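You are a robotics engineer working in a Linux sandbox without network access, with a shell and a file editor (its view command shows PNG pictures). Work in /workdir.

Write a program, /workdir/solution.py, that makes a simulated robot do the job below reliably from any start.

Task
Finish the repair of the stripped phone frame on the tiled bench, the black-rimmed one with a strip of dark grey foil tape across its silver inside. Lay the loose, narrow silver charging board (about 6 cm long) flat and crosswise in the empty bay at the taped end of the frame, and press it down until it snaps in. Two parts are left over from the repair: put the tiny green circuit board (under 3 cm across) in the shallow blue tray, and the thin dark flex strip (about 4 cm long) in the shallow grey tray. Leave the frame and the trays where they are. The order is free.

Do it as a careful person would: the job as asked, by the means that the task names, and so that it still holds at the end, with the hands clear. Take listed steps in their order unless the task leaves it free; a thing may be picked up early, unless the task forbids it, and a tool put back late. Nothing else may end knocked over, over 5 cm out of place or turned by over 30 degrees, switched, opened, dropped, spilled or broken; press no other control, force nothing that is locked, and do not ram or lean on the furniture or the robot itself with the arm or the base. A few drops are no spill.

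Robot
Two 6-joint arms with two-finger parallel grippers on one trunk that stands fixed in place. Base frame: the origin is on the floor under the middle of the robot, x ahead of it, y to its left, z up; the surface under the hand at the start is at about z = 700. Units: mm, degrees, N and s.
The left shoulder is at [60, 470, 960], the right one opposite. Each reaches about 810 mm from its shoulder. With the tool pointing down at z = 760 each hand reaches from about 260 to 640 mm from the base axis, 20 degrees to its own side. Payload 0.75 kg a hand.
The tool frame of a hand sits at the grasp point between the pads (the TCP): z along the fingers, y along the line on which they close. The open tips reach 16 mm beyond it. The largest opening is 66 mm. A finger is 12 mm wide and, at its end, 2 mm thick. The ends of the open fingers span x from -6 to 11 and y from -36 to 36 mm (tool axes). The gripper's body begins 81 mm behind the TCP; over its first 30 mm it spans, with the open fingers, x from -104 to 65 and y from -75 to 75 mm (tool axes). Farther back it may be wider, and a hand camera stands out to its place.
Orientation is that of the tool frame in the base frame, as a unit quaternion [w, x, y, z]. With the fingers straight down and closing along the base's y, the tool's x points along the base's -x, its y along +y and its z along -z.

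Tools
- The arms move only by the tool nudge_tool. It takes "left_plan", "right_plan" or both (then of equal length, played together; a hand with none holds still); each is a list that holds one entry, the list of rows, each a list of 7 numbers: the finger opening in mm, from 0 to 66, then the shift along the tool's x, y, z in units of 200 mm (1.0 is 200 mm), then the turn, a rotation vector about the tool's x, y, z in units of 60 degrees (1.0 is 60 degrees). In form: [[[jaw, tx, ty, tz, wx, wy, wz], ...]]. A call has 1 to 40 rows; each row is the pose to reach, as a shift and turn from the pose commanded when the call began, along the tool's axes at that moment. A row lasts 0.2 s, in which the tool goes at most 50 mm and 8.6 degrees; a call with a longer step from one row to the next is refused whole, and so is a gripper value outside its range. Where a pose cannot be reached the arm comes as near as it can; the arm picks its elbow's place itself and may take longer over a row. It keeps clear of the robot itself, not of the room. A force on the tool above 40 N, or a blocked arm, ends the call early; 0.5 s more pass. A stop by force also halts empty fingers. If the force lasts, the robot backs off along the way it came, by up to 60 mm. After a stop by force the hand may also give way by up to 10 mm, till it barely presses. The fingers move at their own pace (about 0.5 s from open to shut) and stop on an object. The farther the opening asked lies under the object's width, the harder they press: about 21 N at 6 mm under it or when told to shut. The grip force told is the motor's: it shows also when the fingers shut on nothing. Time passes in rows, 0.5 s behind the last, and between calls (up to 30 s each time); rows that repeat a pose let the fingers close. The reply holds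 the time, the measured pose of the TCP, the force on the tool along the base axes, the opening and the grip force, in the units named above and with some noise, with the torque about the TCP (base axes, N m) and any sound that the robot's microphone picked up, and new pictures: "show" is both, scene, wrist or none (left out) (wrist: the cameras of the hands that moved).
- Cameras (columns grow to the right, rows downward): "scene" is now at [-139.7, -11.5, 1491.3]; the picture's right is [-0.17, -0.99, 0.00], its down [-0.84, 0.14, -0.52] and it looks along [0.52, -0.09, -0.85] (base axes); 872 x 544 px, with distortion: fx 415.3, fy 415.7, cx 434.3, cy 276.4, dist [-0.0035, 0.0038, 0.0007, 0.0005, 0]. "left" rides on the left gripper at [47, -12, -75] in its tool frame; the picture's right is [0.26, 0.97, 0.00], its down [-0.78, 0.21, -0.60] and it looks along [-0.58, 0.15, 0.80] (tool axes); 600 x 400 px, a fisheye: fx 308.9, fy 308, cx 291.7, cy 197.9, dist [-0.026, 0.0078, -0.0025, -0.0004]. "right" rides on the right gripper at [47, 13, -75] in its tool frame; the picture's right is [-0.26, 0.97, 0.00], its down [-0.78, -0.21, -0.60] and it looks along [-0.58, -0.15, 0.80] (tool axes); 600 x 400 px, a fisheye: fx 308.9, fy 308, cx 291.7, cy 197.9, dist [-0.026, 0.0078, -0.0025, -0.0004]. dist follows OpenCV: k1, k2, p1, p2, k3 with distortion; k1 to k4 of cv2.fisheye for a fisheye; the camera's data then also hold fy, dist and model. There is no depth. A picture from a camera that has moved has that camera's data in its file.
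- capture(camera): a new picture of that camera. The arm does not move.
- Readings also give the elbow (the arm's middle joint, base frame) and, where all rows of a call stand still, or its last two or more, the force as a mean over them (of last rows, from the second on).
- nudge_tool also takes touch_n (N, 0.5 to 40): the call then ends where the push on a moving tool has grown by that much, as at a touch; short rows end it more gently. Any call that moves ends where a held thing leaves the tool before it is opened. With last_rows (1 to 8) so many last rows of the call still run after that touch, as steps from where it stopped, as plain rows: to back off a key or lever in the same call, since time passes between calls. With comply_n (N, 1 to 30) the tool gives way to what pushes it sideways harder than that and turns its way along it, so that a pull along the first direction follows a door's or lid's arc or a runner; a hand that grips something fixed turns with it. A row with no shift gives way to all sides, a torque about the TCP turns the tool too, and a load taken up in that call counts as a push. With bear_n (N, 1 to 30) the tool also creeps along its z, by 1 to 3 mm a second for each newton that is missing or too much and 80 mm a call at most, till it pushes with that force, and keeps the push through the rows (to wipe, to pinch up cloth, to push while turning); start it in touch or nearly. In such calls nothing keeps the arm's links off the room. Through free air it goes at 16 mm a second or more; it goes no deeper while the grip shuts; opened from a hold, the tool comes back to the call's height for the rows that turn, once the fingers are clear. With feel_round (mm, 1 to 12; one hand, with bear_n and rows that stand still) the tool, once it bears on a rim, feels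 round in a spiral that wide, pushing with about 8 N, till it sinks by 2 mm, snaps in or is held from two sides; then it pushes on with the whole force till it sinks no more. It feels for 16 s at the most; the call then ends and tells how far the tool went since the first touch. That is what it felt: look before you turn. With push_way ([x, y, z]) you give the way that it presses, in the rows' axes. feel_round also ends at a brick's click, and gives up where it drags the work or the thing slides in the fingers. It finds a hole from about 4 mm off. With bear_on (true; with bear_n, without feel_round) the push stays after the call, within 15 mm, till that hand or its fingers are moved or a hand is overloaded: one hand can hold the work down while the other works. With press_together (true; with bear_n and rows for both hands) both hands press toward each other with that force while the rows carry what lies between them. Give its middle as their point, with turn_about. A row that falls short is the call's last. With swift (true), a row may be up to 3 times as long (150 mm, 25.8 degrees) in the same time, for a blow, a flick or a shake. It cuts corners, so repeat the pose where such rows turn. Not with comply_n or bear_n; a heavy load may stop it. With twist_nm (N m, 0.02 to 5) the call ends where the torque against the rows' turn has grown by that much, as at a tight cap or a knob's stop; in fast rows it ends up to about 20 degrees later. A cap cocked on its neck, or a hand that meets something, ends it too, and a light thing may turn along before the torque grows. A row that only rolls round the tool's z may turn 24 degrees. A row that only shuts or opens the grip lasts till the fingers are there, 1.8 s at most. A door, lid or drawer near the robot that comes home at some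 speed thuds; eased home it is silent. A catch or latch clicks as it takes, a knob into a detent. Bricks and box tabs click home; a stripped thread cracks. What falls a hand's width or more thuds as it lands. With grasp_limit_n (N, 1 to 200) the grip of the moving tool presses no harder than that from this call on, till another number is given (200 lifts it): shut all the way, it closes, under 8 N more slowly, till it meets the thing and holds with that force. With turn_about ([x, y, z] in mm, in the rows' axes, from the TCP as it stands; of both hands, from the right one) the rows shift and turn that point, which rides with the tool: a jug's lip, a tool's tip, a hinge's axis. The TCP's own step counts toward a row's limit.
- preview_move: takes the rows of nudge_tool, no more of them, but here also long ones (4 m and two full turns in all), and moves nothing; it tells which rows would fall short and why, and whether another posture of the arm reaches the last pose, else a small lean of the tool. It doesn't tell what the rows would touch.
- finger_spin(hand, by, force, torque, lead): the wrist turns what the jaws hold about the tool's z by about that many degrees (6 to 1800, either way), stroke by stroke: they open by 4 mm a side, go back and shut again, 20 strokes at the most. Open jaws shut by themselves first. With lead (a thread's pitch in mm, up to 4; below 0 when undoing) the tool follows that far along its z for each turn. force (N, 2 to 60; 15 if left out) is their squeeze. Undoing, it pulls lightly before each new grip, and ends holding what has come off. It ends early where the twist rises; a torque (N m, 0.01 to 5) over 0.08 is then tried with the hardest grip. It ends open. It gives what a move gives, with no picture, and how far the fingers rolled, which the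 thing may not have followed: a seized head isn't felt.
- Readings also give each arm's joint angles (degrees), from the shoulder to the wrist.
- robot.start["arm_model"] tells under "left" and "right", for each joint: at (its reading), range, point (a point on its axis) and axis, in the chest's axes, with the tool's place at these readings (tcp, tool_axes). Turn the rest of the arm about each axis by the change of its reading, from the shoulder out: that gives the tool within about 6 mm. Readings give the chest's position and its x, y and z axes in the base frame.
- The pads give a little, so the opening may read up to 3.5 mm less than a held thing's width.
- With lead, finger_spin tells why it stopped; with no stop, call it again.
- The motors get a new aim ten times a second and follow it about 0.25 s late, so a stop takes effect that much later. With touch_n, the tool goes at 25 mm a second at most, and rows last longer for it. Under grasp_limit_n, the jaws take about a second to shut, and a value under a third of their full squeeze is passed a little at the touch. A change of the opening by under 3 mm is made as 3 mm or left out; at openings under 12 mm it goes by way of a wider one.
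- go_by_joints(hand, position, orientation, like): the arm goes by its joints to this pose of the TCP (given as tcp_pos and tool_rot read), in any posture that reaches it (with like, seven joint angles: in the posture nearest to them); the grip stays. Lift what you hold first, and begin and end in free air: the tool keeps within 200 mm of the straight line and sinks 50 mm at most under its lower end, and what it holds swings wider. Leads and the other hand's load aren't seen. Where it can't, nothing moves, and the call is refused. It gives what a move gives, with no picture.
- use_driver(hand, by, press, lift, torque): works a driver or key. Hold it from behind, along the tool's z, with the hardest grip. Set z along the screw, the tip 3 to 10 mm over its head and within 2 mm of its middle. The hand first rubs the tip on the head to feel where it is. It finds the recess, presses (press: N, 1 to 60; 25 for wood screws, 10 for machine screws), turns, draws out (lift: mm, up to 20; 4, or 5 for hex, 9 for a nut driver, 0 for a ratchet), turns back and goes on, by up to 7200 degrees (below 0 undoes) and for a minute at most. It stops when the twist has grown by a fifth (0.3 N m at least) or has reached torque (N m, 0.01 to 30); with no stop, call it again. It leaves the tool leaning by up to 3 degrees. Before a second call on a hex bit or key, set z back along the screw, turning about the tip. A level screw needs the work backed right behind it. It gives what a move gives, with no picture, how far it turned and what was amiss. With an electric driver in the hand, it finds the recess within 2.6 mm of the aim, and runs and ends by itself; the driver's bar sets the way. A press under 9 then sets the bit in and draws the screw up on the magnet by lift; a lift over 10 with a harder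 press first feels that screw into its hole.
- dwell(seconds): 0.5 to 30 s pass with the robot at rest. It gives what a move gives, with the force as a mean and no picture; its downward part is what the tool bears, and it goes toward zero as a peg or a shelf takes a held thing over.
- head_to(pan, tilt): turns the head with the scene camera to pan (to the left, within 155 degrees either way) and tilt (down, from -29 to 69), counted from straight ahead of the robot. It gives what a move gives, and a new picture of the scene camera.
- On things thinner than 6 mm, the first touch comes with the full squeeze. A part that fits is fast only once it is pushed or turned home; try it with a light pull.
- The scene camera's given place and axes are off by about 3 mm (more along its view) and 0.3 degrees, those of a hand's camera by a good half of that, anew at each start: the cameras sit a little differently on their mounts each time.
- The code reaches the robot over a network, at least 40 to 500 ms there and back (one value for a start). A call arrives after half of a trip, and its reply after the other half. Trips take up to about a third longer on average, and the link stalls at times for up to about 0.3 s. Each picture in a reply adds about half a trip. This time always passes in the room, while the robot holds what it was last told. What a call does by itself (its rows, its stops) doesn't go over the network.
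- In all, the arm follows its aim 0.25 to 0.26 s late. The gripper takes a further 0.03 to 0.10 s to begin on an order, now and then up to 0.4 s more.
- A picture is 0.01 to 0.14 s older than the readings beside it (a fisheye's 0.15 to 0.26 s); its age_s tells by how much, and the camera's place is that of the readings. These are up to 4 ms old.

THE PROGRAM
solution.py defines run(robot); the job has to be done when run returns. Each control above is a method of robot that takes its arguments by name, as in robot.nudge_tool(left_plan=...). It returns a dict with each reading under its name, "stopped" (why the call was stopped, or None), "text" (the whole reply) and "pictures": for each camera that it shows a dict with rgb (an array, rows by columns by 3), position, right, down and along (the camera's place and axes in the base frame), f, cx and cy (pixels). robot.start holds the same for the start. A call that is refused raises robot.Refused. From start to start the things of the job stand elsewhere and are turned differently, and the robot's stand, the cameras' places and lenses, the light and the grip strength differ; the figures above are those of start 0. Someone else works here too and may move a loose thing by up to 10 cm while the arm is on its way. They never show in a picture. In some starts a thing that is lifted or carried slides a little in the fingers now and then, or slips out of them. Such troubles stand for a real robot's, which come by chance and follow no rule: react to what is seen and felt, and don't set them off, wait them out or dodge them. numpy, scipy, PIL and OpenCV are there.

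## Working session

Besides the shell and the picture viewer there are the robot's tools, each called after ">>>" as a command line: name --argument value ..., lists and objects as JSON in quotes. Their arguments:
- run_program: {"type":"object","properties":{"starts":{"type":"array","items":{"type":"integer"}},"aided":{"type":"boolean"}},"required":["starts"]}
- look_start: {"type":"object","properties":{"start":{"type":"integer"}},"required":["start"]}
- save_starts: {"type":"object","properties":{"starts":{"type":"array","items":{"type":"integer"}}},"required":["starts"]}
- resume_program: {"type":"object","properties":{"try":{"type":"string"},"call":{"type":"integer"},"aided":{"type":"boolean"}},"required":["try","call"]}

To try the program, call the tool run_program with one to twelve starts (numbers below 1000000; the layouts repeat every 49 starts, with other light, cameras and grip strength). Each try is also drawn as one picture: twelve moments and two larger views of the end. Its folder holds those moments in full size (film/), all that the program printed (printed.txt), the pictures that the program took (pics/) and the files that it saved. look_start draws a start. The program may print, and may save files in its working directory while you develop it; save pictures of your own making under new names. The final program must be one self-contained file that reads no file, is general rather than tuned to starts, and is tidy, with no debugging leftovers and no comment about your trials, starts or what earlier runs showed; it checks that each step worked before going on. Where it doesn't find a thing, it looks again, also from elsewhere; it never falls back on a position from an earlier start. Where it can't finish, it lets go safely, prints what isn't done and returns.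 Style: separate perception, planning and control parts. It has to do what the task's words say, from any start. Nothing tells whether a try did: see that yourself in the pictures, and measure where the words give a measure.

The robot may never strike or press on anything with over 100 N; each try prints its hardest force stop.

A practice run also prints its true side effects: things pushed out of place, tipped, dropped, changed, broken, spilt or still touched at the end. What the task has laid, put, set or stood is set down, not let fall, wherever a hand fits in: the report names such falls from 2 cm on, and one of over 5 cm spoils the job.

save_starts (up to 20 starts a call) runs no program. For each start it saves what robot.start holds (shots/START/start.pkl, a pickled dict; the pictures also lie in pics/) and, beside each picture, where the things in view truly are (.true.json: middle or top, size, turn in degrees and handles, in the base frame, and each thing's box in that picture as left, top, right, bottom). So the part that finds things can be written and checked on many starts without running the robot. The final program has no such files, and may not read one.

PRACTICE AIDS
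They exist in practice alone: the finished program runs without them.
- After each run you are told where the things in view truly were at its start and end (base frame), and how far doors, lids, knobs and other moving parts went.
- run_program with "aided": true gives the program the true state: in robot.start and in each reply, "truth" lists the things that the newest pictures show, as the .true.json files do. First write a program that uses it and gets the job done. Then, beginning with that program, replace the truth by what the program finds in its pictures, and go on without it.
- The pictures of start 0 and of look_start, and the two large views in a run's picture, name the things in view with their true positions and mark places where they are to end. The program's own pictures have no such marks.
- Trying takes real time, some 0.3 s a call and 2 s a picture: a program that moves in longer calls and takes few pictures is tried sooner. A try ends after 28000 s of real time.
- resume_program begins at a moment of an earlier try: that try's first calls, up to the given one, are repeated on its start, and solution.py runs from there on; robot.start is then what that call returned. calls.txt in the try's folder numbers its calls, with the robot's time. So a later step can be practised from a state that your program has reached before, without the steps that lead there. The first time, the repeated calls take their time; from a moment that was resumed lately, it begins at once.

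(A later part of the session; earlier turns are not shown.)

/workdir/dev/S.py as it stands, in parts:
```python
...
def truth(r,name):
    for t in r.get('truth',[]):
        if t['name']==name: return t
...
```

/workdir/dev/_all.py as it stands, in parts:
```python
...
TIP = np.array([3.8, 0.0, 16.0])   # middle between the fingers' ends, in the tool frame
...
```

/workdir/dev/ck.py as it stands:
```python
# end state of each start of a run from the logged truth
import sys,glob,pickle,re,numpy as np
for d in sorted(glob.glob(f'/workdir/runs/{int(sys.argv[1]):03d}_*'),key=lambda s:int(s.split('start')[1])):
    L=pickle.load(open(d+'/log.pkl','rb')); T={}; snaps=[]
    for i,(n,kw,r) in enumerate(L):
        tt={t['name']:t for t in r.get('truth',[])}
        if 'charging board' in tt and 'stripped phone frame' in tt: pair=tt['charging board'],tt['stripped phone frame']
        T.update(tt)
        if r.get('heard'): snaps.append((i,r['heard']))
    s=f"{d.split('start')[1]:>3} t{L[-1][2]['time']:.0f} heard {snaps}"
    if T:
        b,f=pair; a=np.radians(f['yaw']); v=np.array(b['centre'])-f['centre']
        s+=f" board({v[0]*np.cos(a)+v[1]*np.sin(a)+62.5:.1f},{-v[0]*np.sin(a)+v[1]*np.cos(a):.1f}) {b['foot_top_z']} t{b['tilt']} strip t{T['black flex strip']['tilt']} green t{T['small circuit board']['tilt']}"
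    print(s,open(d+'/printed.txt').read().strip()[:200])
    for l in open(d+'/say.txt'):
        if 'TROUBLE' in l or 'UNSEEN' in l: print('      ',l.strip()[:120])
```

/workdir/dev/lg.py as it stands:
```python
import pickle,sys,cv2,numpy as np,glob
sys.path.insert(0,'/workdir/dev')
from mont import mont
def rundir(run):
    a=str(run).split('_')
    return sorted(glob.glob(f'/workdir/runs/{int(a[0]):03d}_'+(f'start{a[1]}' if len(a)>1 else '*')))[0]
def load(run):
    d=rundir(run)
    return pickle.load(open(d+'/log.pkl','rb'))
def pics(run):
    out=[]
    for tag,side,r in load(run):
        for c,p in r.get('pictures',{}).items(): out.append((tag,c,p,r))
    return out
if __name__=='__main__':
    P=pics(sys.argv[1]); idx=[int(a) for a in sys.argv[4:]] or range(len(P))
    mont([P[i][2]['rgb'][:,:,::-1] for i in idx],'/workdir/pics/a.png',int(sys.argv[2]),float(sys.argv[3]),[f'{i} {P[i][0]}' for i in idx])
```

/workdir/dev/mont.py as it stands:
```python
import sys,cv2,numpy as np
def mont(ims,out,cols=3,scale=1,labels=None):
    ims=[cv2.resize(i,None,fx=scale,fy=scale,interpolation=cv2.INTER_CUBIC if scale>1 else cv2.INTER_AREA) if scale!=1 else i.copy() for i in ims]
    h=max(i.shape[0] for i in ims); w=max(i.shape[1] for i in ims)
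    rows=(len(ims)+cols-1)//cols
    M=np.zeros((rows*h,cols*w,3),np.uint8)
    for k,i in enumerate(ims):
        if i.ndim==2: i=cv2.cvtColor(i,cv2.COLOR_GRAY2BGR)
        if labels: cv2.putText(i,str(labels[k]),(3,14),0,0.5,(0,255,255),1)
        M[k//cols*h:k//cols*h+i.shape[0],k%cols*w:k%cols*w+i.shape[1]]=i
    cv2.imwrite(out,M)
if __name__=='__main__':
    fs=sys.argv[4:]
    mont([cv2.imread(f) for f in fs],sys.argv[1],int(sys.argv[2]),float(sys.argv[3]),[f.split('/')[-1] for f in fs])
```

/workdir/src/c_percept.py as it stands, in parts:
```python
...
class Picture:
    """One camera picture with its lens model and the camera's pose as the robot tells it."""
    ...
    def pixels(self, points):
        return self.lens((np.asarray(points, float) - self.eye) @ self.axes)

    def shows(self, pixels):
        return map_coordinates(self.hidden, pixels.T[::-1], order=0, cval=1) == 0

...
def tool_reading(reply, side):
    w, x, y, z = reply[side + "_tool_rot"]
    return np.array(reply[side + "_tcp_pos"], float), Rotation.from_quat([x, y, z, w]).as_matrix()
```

```bash
cd /workdir && sed -n 290,510p src/g_job.py
```

```text
        planner.choose_lean(arm.eye.read_pose)
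        self.see(arm, part, 130, self.hover(arm, np.r_[max(place.x, 265.0), place.y, BENCH_Z + 45], hand_rotation(0.0, -12.0)))
        outward = False
        for count in range(SHOVES):
            if planner.is_near(self.world.places[part]):
                self.inspect_near_edge(planner, part, outward)
            elif count:
                self.see(arm, part, 25, self.hover(arm, arm.tip, arm.rot))
            place = self.world.places[part]
            if place.shape not in OVERHANGS:
                raise Trouble(f"the {part.name} stands on its edge")
            shove = planner.next_step(place, count < 5)
            if shove is None:
                return
            arm, outward = self.arms[shove.hold.side], shove.goal.x < planner.waiting_x - 10
            self.shove(part, shove, not outward and place.x > self.world.edge + 25)
        raise Trouble(f"the {part.name} does not come to lie right at the bench's edge")

    def take_at_edge(self, planner, part):
        """Pinch the end of a part that juts over the edge, and bring it back over the bench."""
        place = self.world.places[part]
        hold = planner.bite(place)
        arm, (tip, rot) = self.arms[hold.side], hold.pose(place)
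        arm.jaw = hold.jaw
        for spot in (tip - out * heading(0.0) for out in (0.0, 1.5, 3.0)):
            arm.move(spot + 8 * UP, rot, 4.0)
            arm.settle(spot + 7 * UP, rot, 0.7, 1.5)
            arm.move(spot + 0.3 * UP, rot, 1.5)
            arm.settle(spot, rot, 0.9, 0.5)
            trace("BITE", arm.miss(spot, rot), arm.force, tinfo(arm, part))
            if arm.is_at(spot, rot, 2.5, 1.2):
                break
        else:
            raise Trouble("the fingers do not get down beside the bench's edge")
        self.carried = (replace(hold, grip=replace(hold.grip, z=0.0)), replace(place, x=max(planner.waiting_x, 265.0)))
        arm.grip(hold.grip.width - 3.0)
        self.check_grip()
        arm.rise(BITE + 4.0, 2.0)
        arm.move(hold.pose(self.carried[1])[0] + (BITE + 7.0) * UP, rot, 8.0)
        self.check_grip()

    def in_tray(self, part, tray):
        return self.world.places[tray].clearance(self.world.places[part].origin) < -12

    def sort(self, part, tray):
        """Put a left-over part in its tray."""
        if self.in_tray(part, tray):
            return
        place, goals = self.world.places[part], tray_goals(part, self.world.places[tray])
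        if place.shape in OVERHANGS and place.z == BENCH_Z:
            planner = EdgePlanner(self.world, self.chains, plan_side(self.chains, self.world.places[tray]), tray)
            self.find_edge(planner.side)
            self.work_to_edge(planner, part)
            self.take_at_edge(planner, part)
            goal = plan_goal(self.world, self.chains[planner.side], *self.carried, goals, (part,))[1]
            if goal is None:
                raise Trouble(f"the {tray.name} is out of reach")
        else:
            goal = self.pick(part, goals)
        arm = self.arms[self.carried[0].side]
        self.set_down(goal)
        self.see(arm, part, 40, self.hover(arm, arm.tip, arm.rot), tray.paint[-1][1])
        self.overview()
        if not self.in_tray(part, tray):
            raise Trouble(f"the {part.name} is not in the {tray.name}")

    # ---- the charging board

    def sight_bay(self, arm, board, radius):
        """See the board in the hand and the frame in one picture; give the place of the board's seat."""
        picture = arm.look()
        self.check_grip()
        if not board.follow(arm.eye, picture):
            raise Trouble("the charging board does not show in the hand")
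        bay = bay_place(self.see(arm, FRAME, radius, picture))
        trace("over bay", bay.local(board.pose(arm.tip, arm.rot)[1]), wrap(yaw_of(board.pose(arm.tip, arm.rot)[0]) - bay.yaw), tr(arm))
        return bay

    def lay_board(self):
        """Take the charging board by its socket, set it on the catches by sight and push it in."""
        bay = self.pick(BOARD, [(0.0, bay_place(self.world.places[FRAME]))], (FRAME,))
        hold, source = self.carried
        arm, board = self.arms[hold.side], BoardInHand(source, *hold.pose(source))
        board.follow(arm.eye, arm.look())
        self.travel(arm, *board.hand_pose(bay, 22.0))
        bay = self.sight_bay(arm, board, 110)
        for count in range(6):
            arm.move(*board.hand_pose(bay, 11.0), 4.0)
            bay = self.sight_bay(arm, board, 10)
            arm.settle(*board.hand_pose(bay, 10.0), 1.0, 2.2)
            arm.lower(*board.hand_pose(bay, 5.5))
            bay = self.sight_bay(arm, board, 10)
            along, across, _ = np.abs(bay.local(board.pose(arm.tip, arm.rot)[1]))
            if along < 1.2 and across < 1.5:
                break
            arm.rise(6.0, 2.0)
        try:
            arm.lower(*board.hand_pose(bay, 1.5))
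            arm.press(24.0)
            trace("pressed", arm.miss(*board.hand_pose(bay, 0)), arm.force, tr(arm))
        finally:
            self.world.note(bay)
            self.let_go(16.0)
        self.check_bay(arm)

    def check_bay(self, arm):
        self.see(arm, BOARD, 25, self.hover(arm, arm.tip, arm.rot))
        if not self.in_bay():
            raise Trouble("the charging board does not lie in the bay")

    def in_bay(self, rise=np.inf):
        """Whether the charging board was last seen in the bay, no higher than rise over its seat."""
        bay, board = bay_place(self.world.places[FRAME]), self.world.places[BOARD]
        along, across, height = bay.local(board.origin)
        trace("inspect", bay.local(board.origin), wrap(board.yaw - bay.yaw))
        return abs(along) < 2.2 and abs(across) < 3.2 and height < rise and abs(wrap(board.yaw - bay.yaw)) < 7

    def snapped(self):
        """Whether the charging board has been heard to snap in, and not to pop out again."""
        return sum(arm.snaps for arm in self.arms.values()) > 0

    def touch(self, arm, tip, rot):
        """Set the shut fingertips down on a point."""
        arm.jaw = 0.0
        arm.move(tip + 9 * UP, rot, 6.0)
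        arm.settle(tip + 8 * UP, rot, 0.8, 2.0)
        arm.touch_down(tip - 3 * UP, rot, 2.5)

    def press_end(self, grips, force):
        """Press one end of the charging board under its catch; tell how high it then stands over its seat."""
        hold, beside = plan_press(self.world, self.chains, bay_place(self.world.places[FRAME]), grips,
                                  lambda side, tip, rot: self.arms[side].miss(tip, rot))
        arm = self.take_turn(hold.side)
        tip, rot = hold.pose(bay_place(self.world.places[FRAME]))
        bay = bay_place(self.see(arm, FRAME, 25, self.hover(arm, tip + 16 * UP, rot)))
        self.touch(arm, *beside.pose(bay))
        floor = arm.miss(*beside.pose(bay))[2]
        arm.rise(12.0)
        self.touch(arm, *hold.pose(bay))
        trace("on end", hold, beside.grip.x, beside.grip.y, floor, floor - arm.miss(*hold.pose(bay))[2], arm.force, tr(arm))
        arm.press(force)
        height = floor - arm.miss(*hold.pose(bay))[2]
        trace("pressed end", height, arm.miss(*hold.pose(bay))[:2], arm.force, tr(arm))
        arm.rise(14.0)
        self.check_bay(arm)
        return height

    def fit_board(self, board, frame):
        """Lay the charging board in the bay and press it home. If it neither snaps nor sinks, lay it afresh."""
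        for count in range(3):
            if not self.snapped() and (count or not self.in_bay()):
                self.lay_board()
            high = BOARD_ENDS
            for force in (26.0, 32.0):
                high = [end for end in high if not (self.snapped() and self.in_bay(FLAT)) and self.press_end(end, force) > SEATED]
            if self.snapped() or not high:
                return
        raise Trouble(f"the {board.name} does not snap into the {frame.name}")

    # ---- the whole

    def recover(self):
        """Lay down what is still in hand where it came from, and get the hands off the bench."""
        if self.carried and self.holding():
            self.set_down(self.carried[1])
        elif self.carried:
            hold, source = self.carried
            self.world.note(replace(source, x=self.arms[hold.side].tip[0], y=self.arms[hold.side].tip[1]))
            self.let_go()
        for arm in self.arms.values():
            if arm.tip[2] < BENCH_Z + 12:
                arm.rise(20.0)

    def carry_out(self, step, part, home):
        """Do a step, looking afresh and trying again where it fails; give what went wrong last, if it never worked."""
        lost = None
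        for _ in range(ATTEMPTS):
            try:
                self.recover()
                if lost is None:
                    self.overview()
                    lost = [shape for shape in (home, part) if shape not in self.world.places]
                while lost:
                    self.find(lost[0])
                    del lost[0]
                step(part, home)
                return None
            except Exception as trouble:
                trace("TROUBLE", repr(trouble) if isinstance(trouble, Trouble) else __import__("traceback").format_exc())
                reason = str(trouble)
                if lost == []:
                    lost = list(dict.fromkeys([getattr(trouble, "shape", part), part]))
        return reason

    def withdraw(self):
        """Let go of anything in hand, and take both hands away from the bench."""
        for _ in range(ATTEMPTS):
            with suppress(Trouble, self.robot.Refused):
                self.recover()
                for arm in self.arms.values():
                    self.park(arm)
                return
        print("Not done: the hands are not clear of the bench.")


def work(robot):
    job = Job(robot)
    for step, part, home in ((job.fit_board, BOARD, FRAME), (job.sort, STRIP, GREY_TRAY), (job.sort, GREEN, BLUE_TRAY)):
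        reason = job.carry_out(step, part, home)
        if reason is not None:
            print(f"Not done: putting the {part.name} in the {home.name} ({reason}).")
    job.withdraw()
```

```bash
cd /workdir && python3 dev/ck.py 043 2>&1 | cut -c1-260; cat dev/say.sh; cat dev/S.py; ls runs/043_start28 | head -20
```

```text
 20 t504 heard [(70, 'snap')] board(0.3,-0.2) [702.0, 706.0] t0 strip t0 green t0 
 21 t585 heard [(84, 'snap')] board(0.5,-0.2) [702.0, 706.0] t0 strip t0 green t0 
       [43] TROUBLE Trouble('the fingers do not hold the charging board')
 22 t467 heard [(52, 'snap')] board(0.3,-0.7) [702.0, 706.0] t0 strip t0 green t0 
 23 t503 heard [(68, 'snap')] board(-0.1,-0.6) [702.0, 706.0] t0 strip t0 green t0 
 24 t717 heard [(145, 'snap')] board(0.5,0.2) [702.0, 706.0] t0 strip t0 green t0 
       [24] TROUBLE Trouble('the left arm was stopped: stopped in row 4 (left hand): the held thing left the tool; the commande
       [124] TROUBLE Trouble("a pose is out of the arm's reach")
 25 t1332 heard [(130, 'snap')] board(0.5,-1.1) [702.0, 706.0] t0 strip t0 green t0 
       [24] TROUBLE Trouble('the left arm was stopped: stopped in row 16 (left hand): the held thing left the tool; the command
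       [141] TROUBLE Lost('the flex strip is not where it was')
       [363] TROUBLE Trouble("the flex strip does not come to lie right at the bench's edge")
 26 t619 heard [(84, 'snap')] board(0.9,-0.1) [702.0, 706.0] t0 strip t0 green t0 
 27 t702 heard [(87, 'snap')] board(0.5,0.0) [702.0, 706.0] t0 strip t0 green t0 
       [91] TROUBLE Trouble('the charging board does not lie in the bay')
 28 t1449 heard [] board(-14.0,34.4) [700.0, 710.0] t22 strip t0 green t0 Not done: putting the charging board in the phone frame (the charging board is not where it was).
       [33] TROUBLE Trouble('the left arm was stopped: stopped in row 14 (left hand): the held thing left the tool; the command
       [63] TROUBLE Trouble('the left arm was stopped: stopped in row 25 (left hand): the held thing left the tool; the command
       [106] TROUBLE Trouble('the charging board is nowhere to be seen')
       [144] TROUBLE Trouble('the charging board is nowhere to be seen')
       [184] TROUBLE Trouble('the charging board is nowhere to be seen')
       [224] TROUBLE Trouble('the charging board is nowhere to be seen')
       [262] TROUBLE Trouble('the charging board is nowhere to be seen')
       [271] TROUBLE Lost('the charging board is not where it was')
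 29 t625 heard [(82, 'snap')] board(0.2,0.3) [702.0, 706.0] t0 strip t0 green t0 
       [22] TROUBLE Trouble('the right arm was stopped: stopped in row 1 (right hand): the force on the tool passed its limit a
#!/bin/sh
# say.sh RUN_START [grep -v pattern]
d=$(python3 -c "import glob;a='$1'.split('_');print(sorted(glob.glob(f'/workdir/runs/{int(a[0]):03d}_'+(f'start{a[1]}' if len(a)>1 else '*')))[0])")
grep -v "${2:-survey\|likeness\|\] move\|locate\|settled\|creep\|\] edge\|\] down}" $d/say.txt | sed -e 's/np.float64(\([^)]*\))/\1/g' -e 's/\([0-9]\.[0-9]\)[0-9]\{3,\}/\1/g' -e "s/Hold(side='\(.\)[a-z]*', grip=Grip(x=[^,]*, y=[^,]*, z=[^,]*, yaw=\([^,]*\), width=\([^,]*\),[^)]*)/\1 g\2 w\3/" -e 's/  */ /g' | cut -c1-170
# offline access to the sources
import sys,glob,pickle
sys.path.insert(0,'/workdir/dev')
import types
_m=types.ModuleType('sol'); sys.modules['sol']=_m
_src=''.join(open(f).read() for f in sorted(glob.glob('/workdir/src/[a-z]_*.py')))
exec(compile(_src,'/workdir/dev/_all.py','exec'),_m.__dict__); open('/workdir/dev/_all.py','w').write(_src)
_m.trace=lambda *a:None
from sol import *
from lg import load,rundir,pics
from mont import mont
np.set_printoptions(precision=2,suppress=True,linewidth=220)
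def truth(r,name):
    for t in r.get('truth',[]):
        if t['name']==name: return t
def draw(pic,place,col=(0,0,255),im=None,s=1):
    if im is None: im=cv2.resize(pic.rgb[:,:,::-1],None,fx=s,fy=s,interpolation=cv2.INTER_CUBIC)
    pts,_=place.shape.edges(place.local(pic.eye))
    px=pic.pixels(pts@yawed(place.yaw).T+place.origin)
    for p,ok in zip(px,pic.shows(px)):
        cv2.circle(im,tuple((((p+0.5)*s-0.5)*16).astype(int)),12,col if ok else (128,128,128),-1,cv2.LINE_AA,4)
    return im
import json
TN={'black flex strip':STRIP,'small circuit board':GREEN,'charging board':BOARD,'stripped phone frame':FRAME,'blue board tray':BLUE_TRAY,'grey scrap tray':GREY_TRAY}
YOFF={'black flex strip':-22,'small circuit board':-6,'charging board':90}
def shot(s):
    T={}
    for f in glob.glob(f'/workdir/shots/{s}/pics/*.true.json'):
        d=json.load(open(f)); d=d if isinstance(d,list) else d.get('things',d)
        for t in d: T[t['name']]=t
    return pickle.load(open(f'/workdir/shots/{s}/start.pkl','rb')),T
calls.txt
film
film.png
log.pkl
pics
printed.txt
say.txt
solution.py
```

```bash
cd /workdir && dev/say.sh 043_start28 | awk -F'[][]' '$2>=0 && $2<=100' | cut -c1-200 | head -120
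```

```text
Traceback (most recent call last):
  File "<string>", line 1, in <module>
    import glob;a='043_start28'.split('_');print(sorted(glob.glob(f'/workdir/runs/{int(a[0]):03d}_'+(f'start{a[1]}' if len(a)>1 else '*')))[0])
                                                 ~~~~~~~~~~~~~~~~~~~~~~~~~~~~~~~~~~~~~~~~~~~~~~~~~~~~~~~~~~~~~~~~~~~~~~~~~~~~~~~~~~~~~~~~~~^^^
IndexError: list index out of range
grep: /say.txt: No such file or directory
```

```bash
cd /workdir && dev/say.sh 43_28 | awk -F'[][]' '$2>=0 && $2<=107' | cut -c1-200 | head -90; cat dev/lg.py dev/mont.py; ls runs/043_start28/pics | head -60 | tr '\n' ' '
```

```text
[6] inspect [82.05 40.76 -1.5 ] -74.18
[6] PLAN 4.54 False l g90.0 w8.2, flip=0.0, lean=-15) charging board(392.8,-10.1,434.2)
[9] saw charging board(373.3,80.4,0.7) err(3.3,0.4,1)
[12] saw charging board(373.6,80.5,0.8) err(3.6,0.5,1)
[14] saw charging board(373.3,80.8,0.7) err(3.3,0.8,1)
[18] saw charging board(373.4,81.2,0.7) err(3.4,1.2,1)
[22] saw charging board(373.2,81.1,0.6) err(3.2,1.1,1)
[24] pinch 701.75
[26] pinch 701.76
[28] grip 7.8 15.7 T(371.0,80.0,702.0,y0,t0)
[29] grip 7.8 15.9 T(371.0,79.0,714.0,y0,t0)
[30] track (array([ 0.15, 0.53, 0.62, 1.22, 0.39, -0.02]), 0.8, 0.8)
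[32] STOPPED stopped in row 14 (left hand): the held thing left the tool; the commanded pose is now the measured one
[33] TROUBLE Trouble('the left arm was stopped: stopped in row 14 (left hand): the held thing left the tool; the commanded pose is now the measured one')
[42] found charging board(368.8,56.5,308.8) ['err(-2.2,0.5,-0)', 'err(-1.2,-23.5,-51)']
[42] inspect [57.48 41.23 -1.5 ] -125.4
[42] PLAN 5.28 False l g90.0 w8.2, flip=0.0, lean=-15) charging board(392.8,-10.1,434.2)
[45] saw charging board(371.6,53.0,308.9) err(0.6,-3.0,-0)
[48] saw charging board(371.4,54.3,309.0) err(0.4,-1.7,-0)
[50] saw charging board(371.5,54.8,309.1) err(0.5,-1.2,0)
[52] saw charging board(371.3,54.9,309.0) err(0.3,-1.1,0)
[54] pinch 701.82
[56] pinch 701.81
[58] grip 7.8 20.0 T(371.0,55.0,702.0,y-50,t1)
[59] grip 7.8 19.9 T(370.0,55.0,714.0,y-50,t1)
[60] track (array([ 0.3 , -0.38, 0.88, 1.48, -0.07, 1.19]), 0.8, 0.8)
[62] STOPPED stopped in row 25 (left hand): the held thing left the tool; the commanded pose is now the measured one
[63] TROUBLE Trouble('the left arm was stopped: stopped in row 25 (left hand): the held thing left the tool; the commanded pose is now the measured one')
[70] track (array([-0.39, 0.55, -1.7 , -4.25, -0.18, -0.25]), 1.0, 0.5)
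[96] track None
[106] TROUBLE Trouble('the charging board is nowhere to be seen')
import pickle,sys,cv2,numpy as np,glob
sys.path.insert(0,'/workdir/dev')
from mont import mont
def rundir(run):
    a=str(run).split('_')
    return sorted(glob.glob(f'/workdir/runs/{int(a[0]):03d}_'+(f'start{a[1]}' if len(a)>1 else '*')))[0]
def load(run):
    d=rundir(run)
    return pickle.load(open(d+'/log.pkl','rb'))
def pics(run):
    out=[]
    for tag,side,r in load(run):
        for c,p in r.get('pictures',{}).items(): out.append((tag,c,p,r))
    return out
if __name__=='__main__':
    P=pics(sys.argv[1]); idx=[int(a) for a in sys.argv[4:]] or range(len(P))
    mont([P[i][2]['rgb'][:,:,::-1] for i in idx],'/workdir/pics/a.png',int(sys.argv[2]),float(sys.argv[3]),[f'{i} {P[i][0]}' for i in idx])
import sys,cv2,numpy as np
def mont(ims,out,cols=3,scale=1,labels=None):
    ims=[cv2.resize(i,None,fx=scale,fy=scale,interpolation=cv2.INTER_CUBIC if scale>1 else cv2.INTER_AREA) if scale!=1 else i.copy() for i in ims]
    h=max(i.shape[0] for i in ims); w=max(i.shape[1] for i in ims)
    rows=(len(ims)+cols-1)//cols
    M=np.zeros((rows*h,cols*w,3),np.uint8)
    for k,i in enumerate(ims):
        if i.ndim==2: i=cv2.cvtColor(i,cv2.COLOR_GRAY2BGR)
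        if labels: cv2.putText(i,str(labels[k]),(3,14),0,0.5,(0,255,255),1)
        M[k//cols*h:k//cols*h+i.shape[0],k%cols*w:k%cols*w+i.shape[1]]=i
    cv2.imwrite(out,M)
if __name__=='__main__':
    fs=sys.argv[4:]
    mont([cv2.imread(f) for f in fs],sys.argv[1],int(sys.argv[2]),float(sys.argv[3]),[f.split('/')[-1] for f in fs])
000_left.json 000_left.png 000_right.json 000_right.png 000_scene.json 000_scene.png 006_scene.json 006_scene.png 010_left.json 010_left.png 014_left.json 014_left.png 017_left.json 017_left.png 022_left.json 022_left.png 027_left.json 027_left.png 038_left.json 038_left.png 050_left.json 050_left.png 055_left.json 055_left.png 059_left.json 059_left.png 063_left.json 063_left.png 065_left.json 065_left.png 068_left.json 068_left.png 077_left.json 077_left.png 090_left.json 090_left.png 094_scene.json 094_scene.png 097_left.json 097_left.png 098_left.json 098_left.png 102_scene.json 102_scene.png 105_left.json 105_left.png 106_left.json 106_left.png 111_right.json 111_right.png 114_right.json 114_right.png 116_right.json 116_right.png 119_right.json 119_right.png 121_right.json 121_right.png 124_right.json 124_right.png 
```

```bash
cd /workdir && python3 dev/mont.py /tmp/a.png 3 0.9 runs/043_start28/pics/{030,029,031}_left.png 2>/dev/null; python3 dev/mont.py /tmp/a.png 3 0.85 runs/043_start28/pics/{027,038,059,068,090}_left.png runs/043_start28/pics/097_left.png; cd dev; python3 - <<'E'
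from S import *
L=load('43_28')
for i in list(range(28,35))+list(range(58,66)):
    n,kw,r=L[i]
    print(i,n,len(kw.get('left_plan',[[]])[0]) if kw else '',r['time'],r['left_tcp_pos'],r['left_finger_gap'],r['left_finger_force'],r.get('heard'),truth(r,'charging board') and {k:truth(r,'charging board')[k] for k in ('centre','yaw','tilt','foot_top_z')})
print(truth(L[0][2],'stripped phone frame'))
print(L[32][2]['text'])
E
```

```text
28 nudge_tool 9 75.9 [374.7, 91.5, 730.7] 7.8 15.9 None {'centre': [371.0, 79.0, 714.0], 'yaw': -90.0, 'tilt': 0, 'foot_top_z': [711.0, 716.0]}
29 nudge_tool 1 76.8 [374.7, 91.5, 730.8] 7.8 16.2 None {'centre': [371.0, 79.0, 714.0], 'yaw': -90.0, 'tilt': 0, 'foot_top_z': [712.0, 716.0]}
30 nudge_tool 7 79.2 [375.0, 90.4, 739.9] 7.8 16.3 None {'centre': [371.0, 78.0, 722.0], 'yaw': -89.0, 'tilt': 2, 'foot_top_z': [719.0, 725.0]}
31 nudge_tool 28 83.2 [381.7, 64.5, 741.4] 2.0 0.1 None {'centre': [371.0, 56.0, 702.0], 'yaw': -141.0, 'tilt': 0, 'foot_top_z': [700.0, 704.0]}
32 go_by_joints 0 84.2 [380.4, 65.6, 738.6] 2.0 0.1 None {'centre': [371.0, 56.0, 702.0], 'yaw': -141.0, 'tilt': 0, 'foot_top_z': [700.0, 704.0]}
33 nudge_tool 1 85.1 [380.2, 65.8, 738.3] 2.0 0.0 None {'centre': [371.0, 56.0, 702.0], 'yaw': -141.0, 'tilt': 0, 'foot_top_z': [700.0, 704.0]}
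34 nudge_tool 1 86.1 [380.2, 66.3, 738.1] 2.0 0.1 None {'centre': [371.0, 56.0, 702.0], 'yaw': -141.0, 'tilt': 0, 'foot_top_z': [700.0, 704.0]}
58 nudge_tool 9 146.3 [380.8, 62.4, 731.9] 7.8 19.9 None {'centre': [370.0, 55.0, 714.0], 'yaw': -140.0, 'tilt': 1, 'foot_top_z': [712.0, 716.0]}
59 nudge_tool 1 147.2 [380.9, 62.4, 732.1] 7.8 19.9 None {'centre': [370.0, 55.0, 714.0], 'yaw': -140.0, 'tilt': 1, 'foot_top_z': [712.0, 716.0]}
60 nudge_tool 6 149.5 [381.3, 62.4, 736.7] 7.8 20.1 None {'centre': [370.0, 55.0, 719.0], 'yaw': -139.0, 'tilt': 3, 'foot_top_z': [716.0, 721.0]}
61 nudge_tool 28 155.8 [384.1, 15.5, 745.6] 1.7 0.2 None {'centre': [382.0, 26.0, 705.0], 'yaw': 95.0, 'tilt': 22, 'foot_top_z': [700.0, 710.0]}
62 go_by_joints 0 156.8 [382.9, 16.6, 742.3] 1.7 0.1 None {'centre': [382.0, 26.0, 705.0], 'yaw': 95.0, 'tilt': 22, 'foot_top_z': [700.0, 710.0]}
63 nudge_tool 1 157.7 [382.7, 16.8, 741.8] 1.7 0.1 None {'centre': [382.0, 26.0, 705.0], 'yaw': 95.0, 'tilt': 22, 'foot_top_z': [700.0, 710.0]}
64 nudge_tool 1 158.6 [382.8, 17.2, 741.4] 1.7 0.2 None {'centre': [382.0, 26.0, 705.0], 'yaw': 95.0, 'tilt': 22, 'foot_top_z': [700.0, 710.0]}
65 nudge_tool 4 160.4 [382.8, 17.1, 740.6] 14.6 0.0 None {'centre': [382.0, 26.0, 705.0], 'yaw': 95.0, 'tilt': 22, 'foot_top_z': [700.0, 710.0]}
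{'name': 'stripped phone frame', 'centre': [447.0, -27.0, 703.0], 'size': [150.0, 72.0, 6.0], 'yaw': -15.0, 'tilt': 0, 'foot_top_z': [700.0, 705.0]}
time: 84.2
left_tcp_pos: [380.4, 65.6, 738.6]
left_tool_rot: [-0.029, -0.174, 0.98, -0.092]
left_force: [0.1, 0.1, 4.4]
left_moment: [0.09, 0.15, -0.01]
left_finger_gap: 2.0
left_finger_force: 0.1
left_joint angles: [48.4, 46.2, 0.0, 83.0, 12.1, 44.2, 60.3]
left_elbow: [231.0, 276.9, 1124.9]
right_tcp_pos: [383.1, -260.1, 1059.4]
right_tool_rot: [0.004, -0.003, 1.0, 0.002]
right_force: [0.3, -0.1, -0.5]
right_moment: [-0.02, -0.01, 0.02]
right_finger_gap: 66.0
right_finger_force: 0.1
right_joint angles: [33.0, 4.7, 0.0, 84.4, 0.0, 90.5, 32.7]
right_elbow: [130.0, -423.9, 1254.1]
chest position: [-0.1, -0.0, 960.0]
chest axes: [[1.0, 0.0, 0.0], [0.0, 1.0, 0.0], [0.0, 0.0, 1.0]]
head pan, tilt: [0.0, 54.1]
```

View /tmp/a.png

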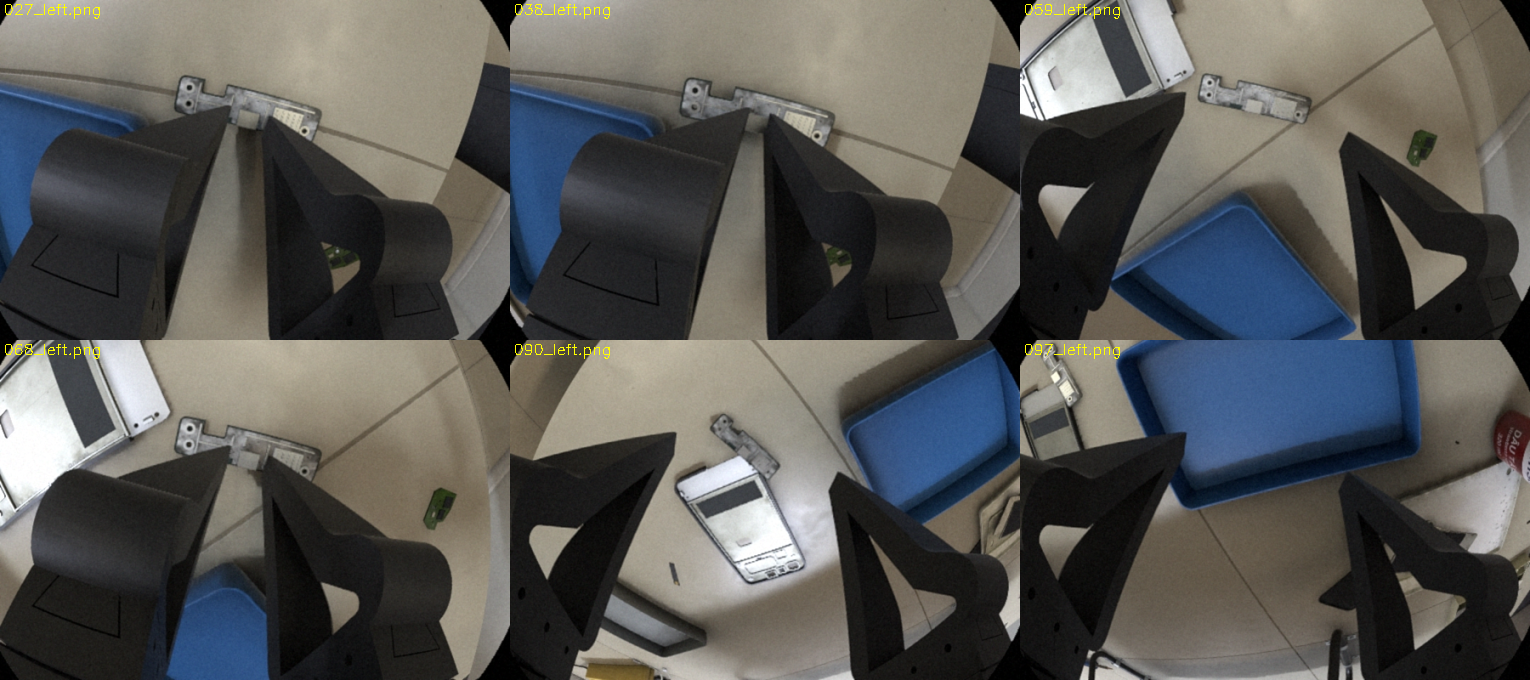

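```bash
cd /workdir/dev; grep -l "left the tool" ../runs/0{3,4}*/say.txt | wc -l; for f in $(grep -l "left the tool" ../runs/0{3,4}*/say.txt); do echo $f $(grep "STOPPED.*left the tool" $f | cut -c1-45 | tr '\n' ' '); done; ls -d ../runs/0{3,4}* | wc -l; python3 - <<'E'
from S import *
for run in ('43_24','43_25'):
  L=load(run)
  for i in list(range(17,26)):
    n,kw,r=L[i]
    print(i,n,len(kw.get('left_plan',[[]])[0]) if kw else '',r['time'],r['left_tcp_pos'],r['left_finger_gap'],r['left_finger_force'],r.get('heard'),truth(r,'charging board') and [truth(r,'charging board')[k] for k in ('centre','yaw','tilt','foot_top_z')])
E
```

```text
11
../runs/030_start0/say.txt [39] STOPPED stopped in row 4 (left hand): th
../runs/032_start7/say.txt [16] STOPPED stopped in row 4 (left hand): th
../runs/035_start0/say.txt [23] STOPPED stopped in row 4 (left hand): th
../runs/035_start7/say.txt [86] STOPPED stopped in row 7 (left hand): th
../runs/036_start0/say.txt [160] STOPPED stopped in row 3 (left hand): t
../runs/038_start12/say.txt [34] STOPPED stopped in row 7 (right hand): t [67] STOPPED stopped in row 5 (right hand): t
../runs/038_start17/say.txt [59] STOPPED stopped in row 33 (right hand):
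../runs/041_start19/say.txt [112] STOPPED stopped in row 10 (right hand):
../runs/043_start24/say.txt [23] STOPPED stopped in row 4 (left hand): th
../runs/043_start25/say.txt [23] STOPPED stopped in row 16 (left hand): t
../runs/043_start28/say.txt [32] STOPPED stopped in row 14 (left hand): t [62] STOPPED stopped in row 25 (left hand): t
65
17 nudge_tool 3 51.6 [420.0, 81.3, 718.1] 14.8 0.1 None [[422.0, 82.0, 702.0], -93.0, 0, [700.0, 704.0]]
18 nudge_tool 4 53.0 [419.6, 81.5, 718.0] 12.5 1.6 None [[422.0, 82.0, 702.0], -93.0, 1, [700.0, 704.0]]
19 nudge_tool 3 54.7 [419.1, 81.9, 718.1] 12.5 2.2 None [[422.0, 83.0, 702.0], -93.0, 1, [700.0, 704.0]]
20 nudge_tool 4 60.9 [419.5, 81.7, 718.5] 7.4 10.2 None [[420.0, 83.0, 702.0], -91.0, 0, [700.0, 704.0]]
21 nudge_tool 2 61.9 [419.5, 81.7, 718.6] 7.4 10.0 None [[420.0, 83.0, 702.0], -91.0, 0, [700.0, 704.0]]
22 nudge_tool 9 63.9 [419.3, 81.5, 725.9] 2.7 0.1 None [[419.0, 83.0, 702.0], -90.0, 0, [700.0, 704.0]]
23 go_by_joints 0 64.7 [418.3, 82.4, 722.9] 2.7 0.0 None [[419.0, 83.0, 702.0], -90.0, 0, [700.0, 704.0]]
24 nudge_tool 1 65.4 [418.0, 83.0, 721.9] 2.7 0.0 None [[419.0, 83.0, 702.0], -90.0, 0, [700.0, 704.0]]
25 nudge_tool 1 66.2 [417.9, 83.2, 721.7] 2.7 0.1 None [[419.0, 83.0, 702.0], -90.0, 0, [700.0, 704.0]]
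17 nudge_tool 4 45.7 [368.6, 182.6, 719.4] 7.7 18.5 None [[369.0, 180.0, 702.0], -90.0, 0, [700.0, 704.0]]
18 nudge_tool 2 46.6 [368.3, 182.9, 719.5] 7.7 18.7 None [[369.0, 180.0, 702.0], -90.0, 0, [700.0, 704.0]]
19 nudge_tool 9 49.0 [368.3, 182.7, 730.7] 7.7 18.4 None [[369.0, 180.0, 713.0], -90.0, 0, [711.0, 715.0]]
20 nudge_tool 1 49.7 [368.7, 182.4, 730.8] 7.7 19.0 None [[369.0, 180.0, 713.0], -90.0, 0, [711.0, 715.0]]
21 nudge_tool 9 52.2 [368.0, 182.5, 752.7] 7.7 18.8 None [[368.0, 179.0, 735.0], -90.0, 1, [733.0, 737.0]]
22 nudge_tool 18 56.2 [478.4, 128.4, 752.4] 1.9 0.1 None [[472.0, 122.0, 707.0], -96.0, 10, [701.0, 713.0]]
23 go_by_joints 0 57.0 [477.3, 129.2, 748.9] 1.9 0.1 None [[472.0, 122.0, 707.0], -96.0, 10, [701.0, 713.0]]
24 nudge_tool 1 57.8 [477.1, 129.3, 748.4] 1.9 0.1 None [[472.0, 122.0, 707.0], -96.0, 10, [701.0, 713.0]]
25 nudge_tool 1 58.5 [476.8, 129.2, 748.0] 1.9 0.1 None [[472.0, 122.0, 707.0], -96.0, 10, [701.0, 713.0]]
```

```bash
cd /workdir/dev; cat > t24.py <<'E'
from S import *
import re
for d in sorted(glob.glob('../runs/04[123]_*')+glob.glob('../runs/038_*')):
    run=f"{int(d.split('/')[-1][:3])}_{d.split('start')[1]}"
    L=load(run); out=[]; held=None
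    for i,(n,kw,r) in enumerate(L):
        t=truth(r,'charging board')
        if not t or not kw: continue
        side='left' if 'left_plan' in kw else 'right'
        if t['centre'][2]>709 and r[side+'_finger_force']>4 and 5<r[side+'_finger_gap']<10:
            tcp,rot=tool_reading(r,side); rel=rot.T@(np.array(t['centre'])-tcp-rot@TIP)
            if held is None: held=r['time']; out.append(f"|F{r[side+'_finger_force']:.0f} g{r[side+'_finger_gap']}")
            if len(out)<12: out.append(f"{r['time']-held:.0f}s:{t['tilt']}")
        elif held is not None and r.get('stopped'): out.append('SLIP'); held=None
    print(run,' '.join(out))
E
python3 t24.py
```

```text
38_12 |F23 g7.5 0s:1 1s:1 3s:3 SLIP |F23 g7.5 0s:0 1s:0 SLIP |F23 g7.5 0s:0 1s:0
38_15 |F13 g7.7 0s:0 1s:0 4s:2 9s:2 10s:2 14s:1 15s:1 19s:1 20s:1
38_16 |F21 g7.6 0s:0 2s:4 9s:9 12s:2 13s:2 65s:0 66s:0 68s:3 74s:17 81s:2 82s:2
38_17 |F15 g7.5 0s:0 1s:0 3s:3 SLIP |F15 g7.8 0s:7 1s:7 5s:5 6s:5 9s:5 10s:5
38_18 |F25 g7.5 0s:1 1s:0 4s:1 5s:1 9s:1 10s:1 13s:1 15s:1 17s:1 19s:1 20s:1
38_2 |F18 g7.7 0s:0 1s:0 3s:2 10s:13 14s:3 14s:3 18s:1 19s:1 22s:1 24s:1 26s:1
38_49 |F28 g7.4 0s:0 1s:0 3s:3 10s:19 16s:4 17s:4 21s:4 22s:4 25s:4 26s:4 27s:4
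38_9 |F21 g7.5 0s:0 1s:0 3s:2 8s:1 9s:1 13s:1 14s:1 16s:1 17s:1 18s:1 20s:1
41_0 |F13 g7.8 0s:1 1s:1 4s:4 10s:9 17s:5 18s:5 22s:5 24s:5 26s:5 27s:5 29s:5
41_1 |F11 g8.0 0s:3 1s:3 3s:1 10s:11 17s:3 18s:3 23s:4 24s:4 27s:4 28s:4 29s:4
41_12 |F23 g7.5 0s:1 1s:1 3s:3 8s:3 8s:3 13s:2 14s:2 18s:2 20s:2 22s:2 23s:3
41_14 |F14 g7.6 0s:0 1s:0 4s:4 9s:1 10s:1 14s:3 19s:1 21s:1 211s:0 211s:0 214s:3 SLIP
41_17 |F21 g7.5 0s:0 1s:0 3s:3 11s:14 14s:2 15s:2 19s:1 20s:1 23s:1 24s:1 25s:1
41_19 |F16 g7.8 0s:0 1s:0 3s:2 8s:1 8s:1 12s:1 13s:1 15s:2 17s:1 18s:1 19s:1 SLIP
41_2 |F18 g7.7 0s:0 1s:0 3s:2 10s:13 13s:3 14s:3 18s:1 19s:1 22s:1 23s:1 24s:1
41_3 |F27 g7.5 0s:0 1s:0 4s:2 11s:3 18s:2 19s:2 23s:3 24s:3 28s:3 30s:3 33s:3
41_4 |F18 g7.6 0s:0 1s:0 4s:1 5s:1 10s:2 10s:2 13s:2 15s:2 16s:2 18s:3 19s:2
41_6 |F13 g7.8 0s:0 2s:2 7s:0 9s:0 64s:0 65s:0 71s:2 72s:2 76s:1 77s:1 80s:1
42_10 |F19 g7.6 0s:0 1s:0 4s:2 9s:3 10s:3 16s:2 17s:2 20s:2 21s:2 22s:2 24s:2
42_11 |F17 g7.7 0s:0 2s:5 10s:8 12s:2 15s:3 82s:0 83s:0 85s:2 89s:2 90s:2 94s:1
42_13 |F13 g7.8 0s:0 2s:1 9s:4 12s:2 14s:2 71s:0 72s:0 74s:2 78s:0 79s:0 82s:1 SLIP
42_14 |F15 g7.6 0s:1 1s:1 3s:4 8s:1 10s:1 15s:2 15s:2 19s:2 20s:2 22s:2 23s:2
42_15 |F16 g7.6 0s:0 1s:0 3s:3 9s:2 10s:2 14s:1 15s:1 18s:2 20s:1 21s:1
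42_19 |F15 g7.8 0s:0 1s:0 3s:2 7s:1 8s:1 12s:1 13s:1 15s:1 16s:1 17s:1 18s:1
42_5 |F13 g7.8 0s:0 1s:0 3s:1 9s:44 15s:1 17s:1 18s:1 22s:0 23s:0 26s:0 28s:0 SLIP
42_7 |F16 g7.7 0s:1 1s:1 4s:1 11s:5 18s:2 19s:2 23s:3 24s:3 27s:3 28s:3 30s:3
42_8 |F23 g5.9 0s:0 1s:0 4s:1 10s:42 16s:2 18s:2 19s:2 23s:2 24s:2 28s:2 30s:1
42_9 |F15 g7.8 0s:0 1s:0 3s:2 8s:2 9s:2 13s:1 13s:1 17s:1 18s:1 19s:1 20s:1
43_20 |F12 g8.0 0s:18 1s:18 3s:16 10s:14 17s:17 18s:17 22s:19 22s:19 26s:18 27s:18 28s:18
43_21 |F17 g7.7 0s:0 1s:0 3s:1 5s:1 6s:1 10s:0 11s:0 13s:0 14s:0 16s:1 17s:0
43_22 |F33 g5.8 0s:1 1s:0 4s:2 10s:35 16s:3 18s:3 19s:3 23s:0 24s:0 27s:1 29s:1
43_23 |F26 g7.4 0s:0 1s:1 3s:1 7s:1 8s:1 12s:2 13s:2 16s:2 18s:2 19s:2 20s:2
43_24 |F14 g7.8 0s:0 2s:2 9s:4 12s:3 14s:3 79s:29 80s:29 82s:30 87s:31 89s:31 90s:31
43_25 |F18 g7.7 0s:0 1s:0 3s:1 SLIP |F20 g7.7 0s:8 1s:8 3s:7 4s:7 7s:6 8s:6
43_26 |F18 g7.6 0s:0 1s:0 3s:2 10s:1 10s:1 16s:2 17s:2 20s:2 22s:2 24s:2 27s:2
43_27 |F15 g7.8 0s:0 1s:0 4s:0 5s:0 10s:1 11s:1 14s:1 16s:1 17s:1 18s:1 20s:1
43_28 |F16 g7.8 0s:0 1s:0 3s:2 SLIP |F20 g7.8 0s:1 1s:1 3s:3 SLIP
43_29 |F20 g7.6 0s:2 1s:2 3s:2 8s:1 9s:1 12s:2 13s:2 17s:2 19s:2 21s:2 23s:1
```

```bash
cd /workdir/dev; cat t23.py; cat DS.py; ls ds | tr '\n' ' '; cat e20.py; python3 - <<'E'
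from S import *
ims=[];lab=[]
for run,rng in (('43_28',range(66,300)),('43_25',range(24,60)),('38_17',range(60,130))):
  L=load(run);n=0
  for i in rng:
    if i>=len(L): break
    _,kw,r=L[i]; t=truth(r,'charging board')
    for c,p in r.get('pictures',{}).items():
        if c=='scene' or not t or t['tilt']<3 or n>=(8 if run=='43_28' else 4): continue
        pic=Picture(p); px=pic.pixels(np.array(t['centre'],float))
        if not pic.shows(px[None])[0]: continue
        h=int(45*309/np.linalg.norm(pic.eye-t['centre']))+12
        im=cv2.getRectSubPix(pic.rgb[:,:,::-1].copy(),(2*h,2*h),tuple(px.astype(float)))
        ims.append(cv2.resize(im,(380,380),interpolation=cv2.INTER_CUBIC)); lab.append(f'{run} {i} t{t["tilt"]} h{pic.eye[2]-700:.0f}'); n+=1
mont(ims,'/tmp/a.png',4,1,lab)
E
```

```text
# board on the frame from the close frame sightings
from DS import *
last=[]
S._m.trace=lambda *a: last.append(a)
for d in records('locate',['FRAME'],sys.argv[1:]):
    if d['radius']!=25: continue
    eye,pic=restore(d); known=P(d['known']); last.clear()
    T,t=true_place(d,BOARD); fr=true_place(d,FRAME)[0]
    if not T or not fr or fr.clearance(T.origin)>0: continue
    f=eye.locate(pic,known,25,lambda p:abs(wrap(p.yaw-known.yaw))<60)
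    if not f: print(d['run'],d['call'],'no frame'); continue
    q=eye.locate_on_frame(pic,bay_place(f).origin,25)
    like=[a[1][0][0] for a in last if a[0]=='edge likeness'][0]; tk=[a[1] for a in last if a[0]=='track'][0]
    tb=bay_place(fr); tl=tb.local(T.origin)
    print(d['run'],d['call'],'h%.0f'%(pic.eye[2]-700),'like',like,tk and 'seen %.2f m %.2f'%tk[1:],q and (bay_place(f).local(q.origin).round(1),round(wrap(q.yaw-f.yaw-90))),'T',tl[:2].round(1),round(wrap(T.yaw-tb.yaw)),t['foot_top_z'],t['tilt'])
# recorded sightings -> (eye, picture) for the current sources
from S import *
import S,zlib,glob,os
def records(kind=None,shapes=None,runs=None):
    for f in sorted(glob.glob('/workdir/dev/ds/*.pkl')):
        run=os.path.basename(f)[:-4]
        if runs and run not in runs: continue
        for d in pickle.load(open(f,'rb')):
            if kind and d['kind']!=kind: continue
            if shapes and d['known'][0] not in shapes: continue
            d['run']=run; yield d
def P(t): return t and Place(getattr(S._m,t[0]),*t[1:])
def restore(d):
    eye=HandEye.__new__(HandEye); eye.__dict__.update({k:np.copy(v) if isinstance(v,np.ndarray) else v for k,v in d['eye'].items()})
    pic=Picture(dict(d['cam'],rgb=np.frombuffer(zlib.decompress(d['rgb']),np.uint8).reshape(400,600,3)))
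    pic.hidden=np.frombuffer(zlib.decompress(d['hidden']),np.uint8).reshape(400,600).copy()
    pic.read_tip,pic.read_rot,pic.eye,pic.axes=d['read_tip'],d['read_rot'],d['pe'],d['pa']
    return eye,pic
def true_place(d,shape):
    for t in d['truth'] or []:
        if TN.get(t['name']) is shape.thing: return Place(shape,t['centre'][0],t['centre'][1],t['yaw']+YOFF.get(t['name'],0)),t
    return None,None
37_10.pkl 37_11.pkl 37_13.pkl 37_5.pkl 37_7.pkl 37_8.pkl 38_15.pkl 38_16.pkl 38_17.pkl 38_18.pkl 38_2.pkl 38_49.pkl 38_9.pkl 41_0.pkl 41_1.pkl 41_12.pkl 41_14.pkl 41_17.pkl 41_19.pkl 41_2.pkl 41_3.pkl 41_4.pkl 41_6.pkl a.log b.log def run(robot):
    robot=Spy(robot)
    try:
        b=truth(robot.start,'stripped phone frame')['centre']
        key={500:(2.0,0.0),425:(-2.0,0.0),403:(0.0,0.0),446:(1.5,2.0)}.get(int(b[0]),(0.0,0.0))
        globals()['OFFSET']=key; trace('OFFSET',key)
        job=Job(robot); job.overview()
        globals()['ATTEMPTS']=3
        print(job.carry_out(job.fit_board,BOARD,FRAME))
        job.recover()
        for arm in job.arms.values(): job.park(arm)
    finally: dump()
```

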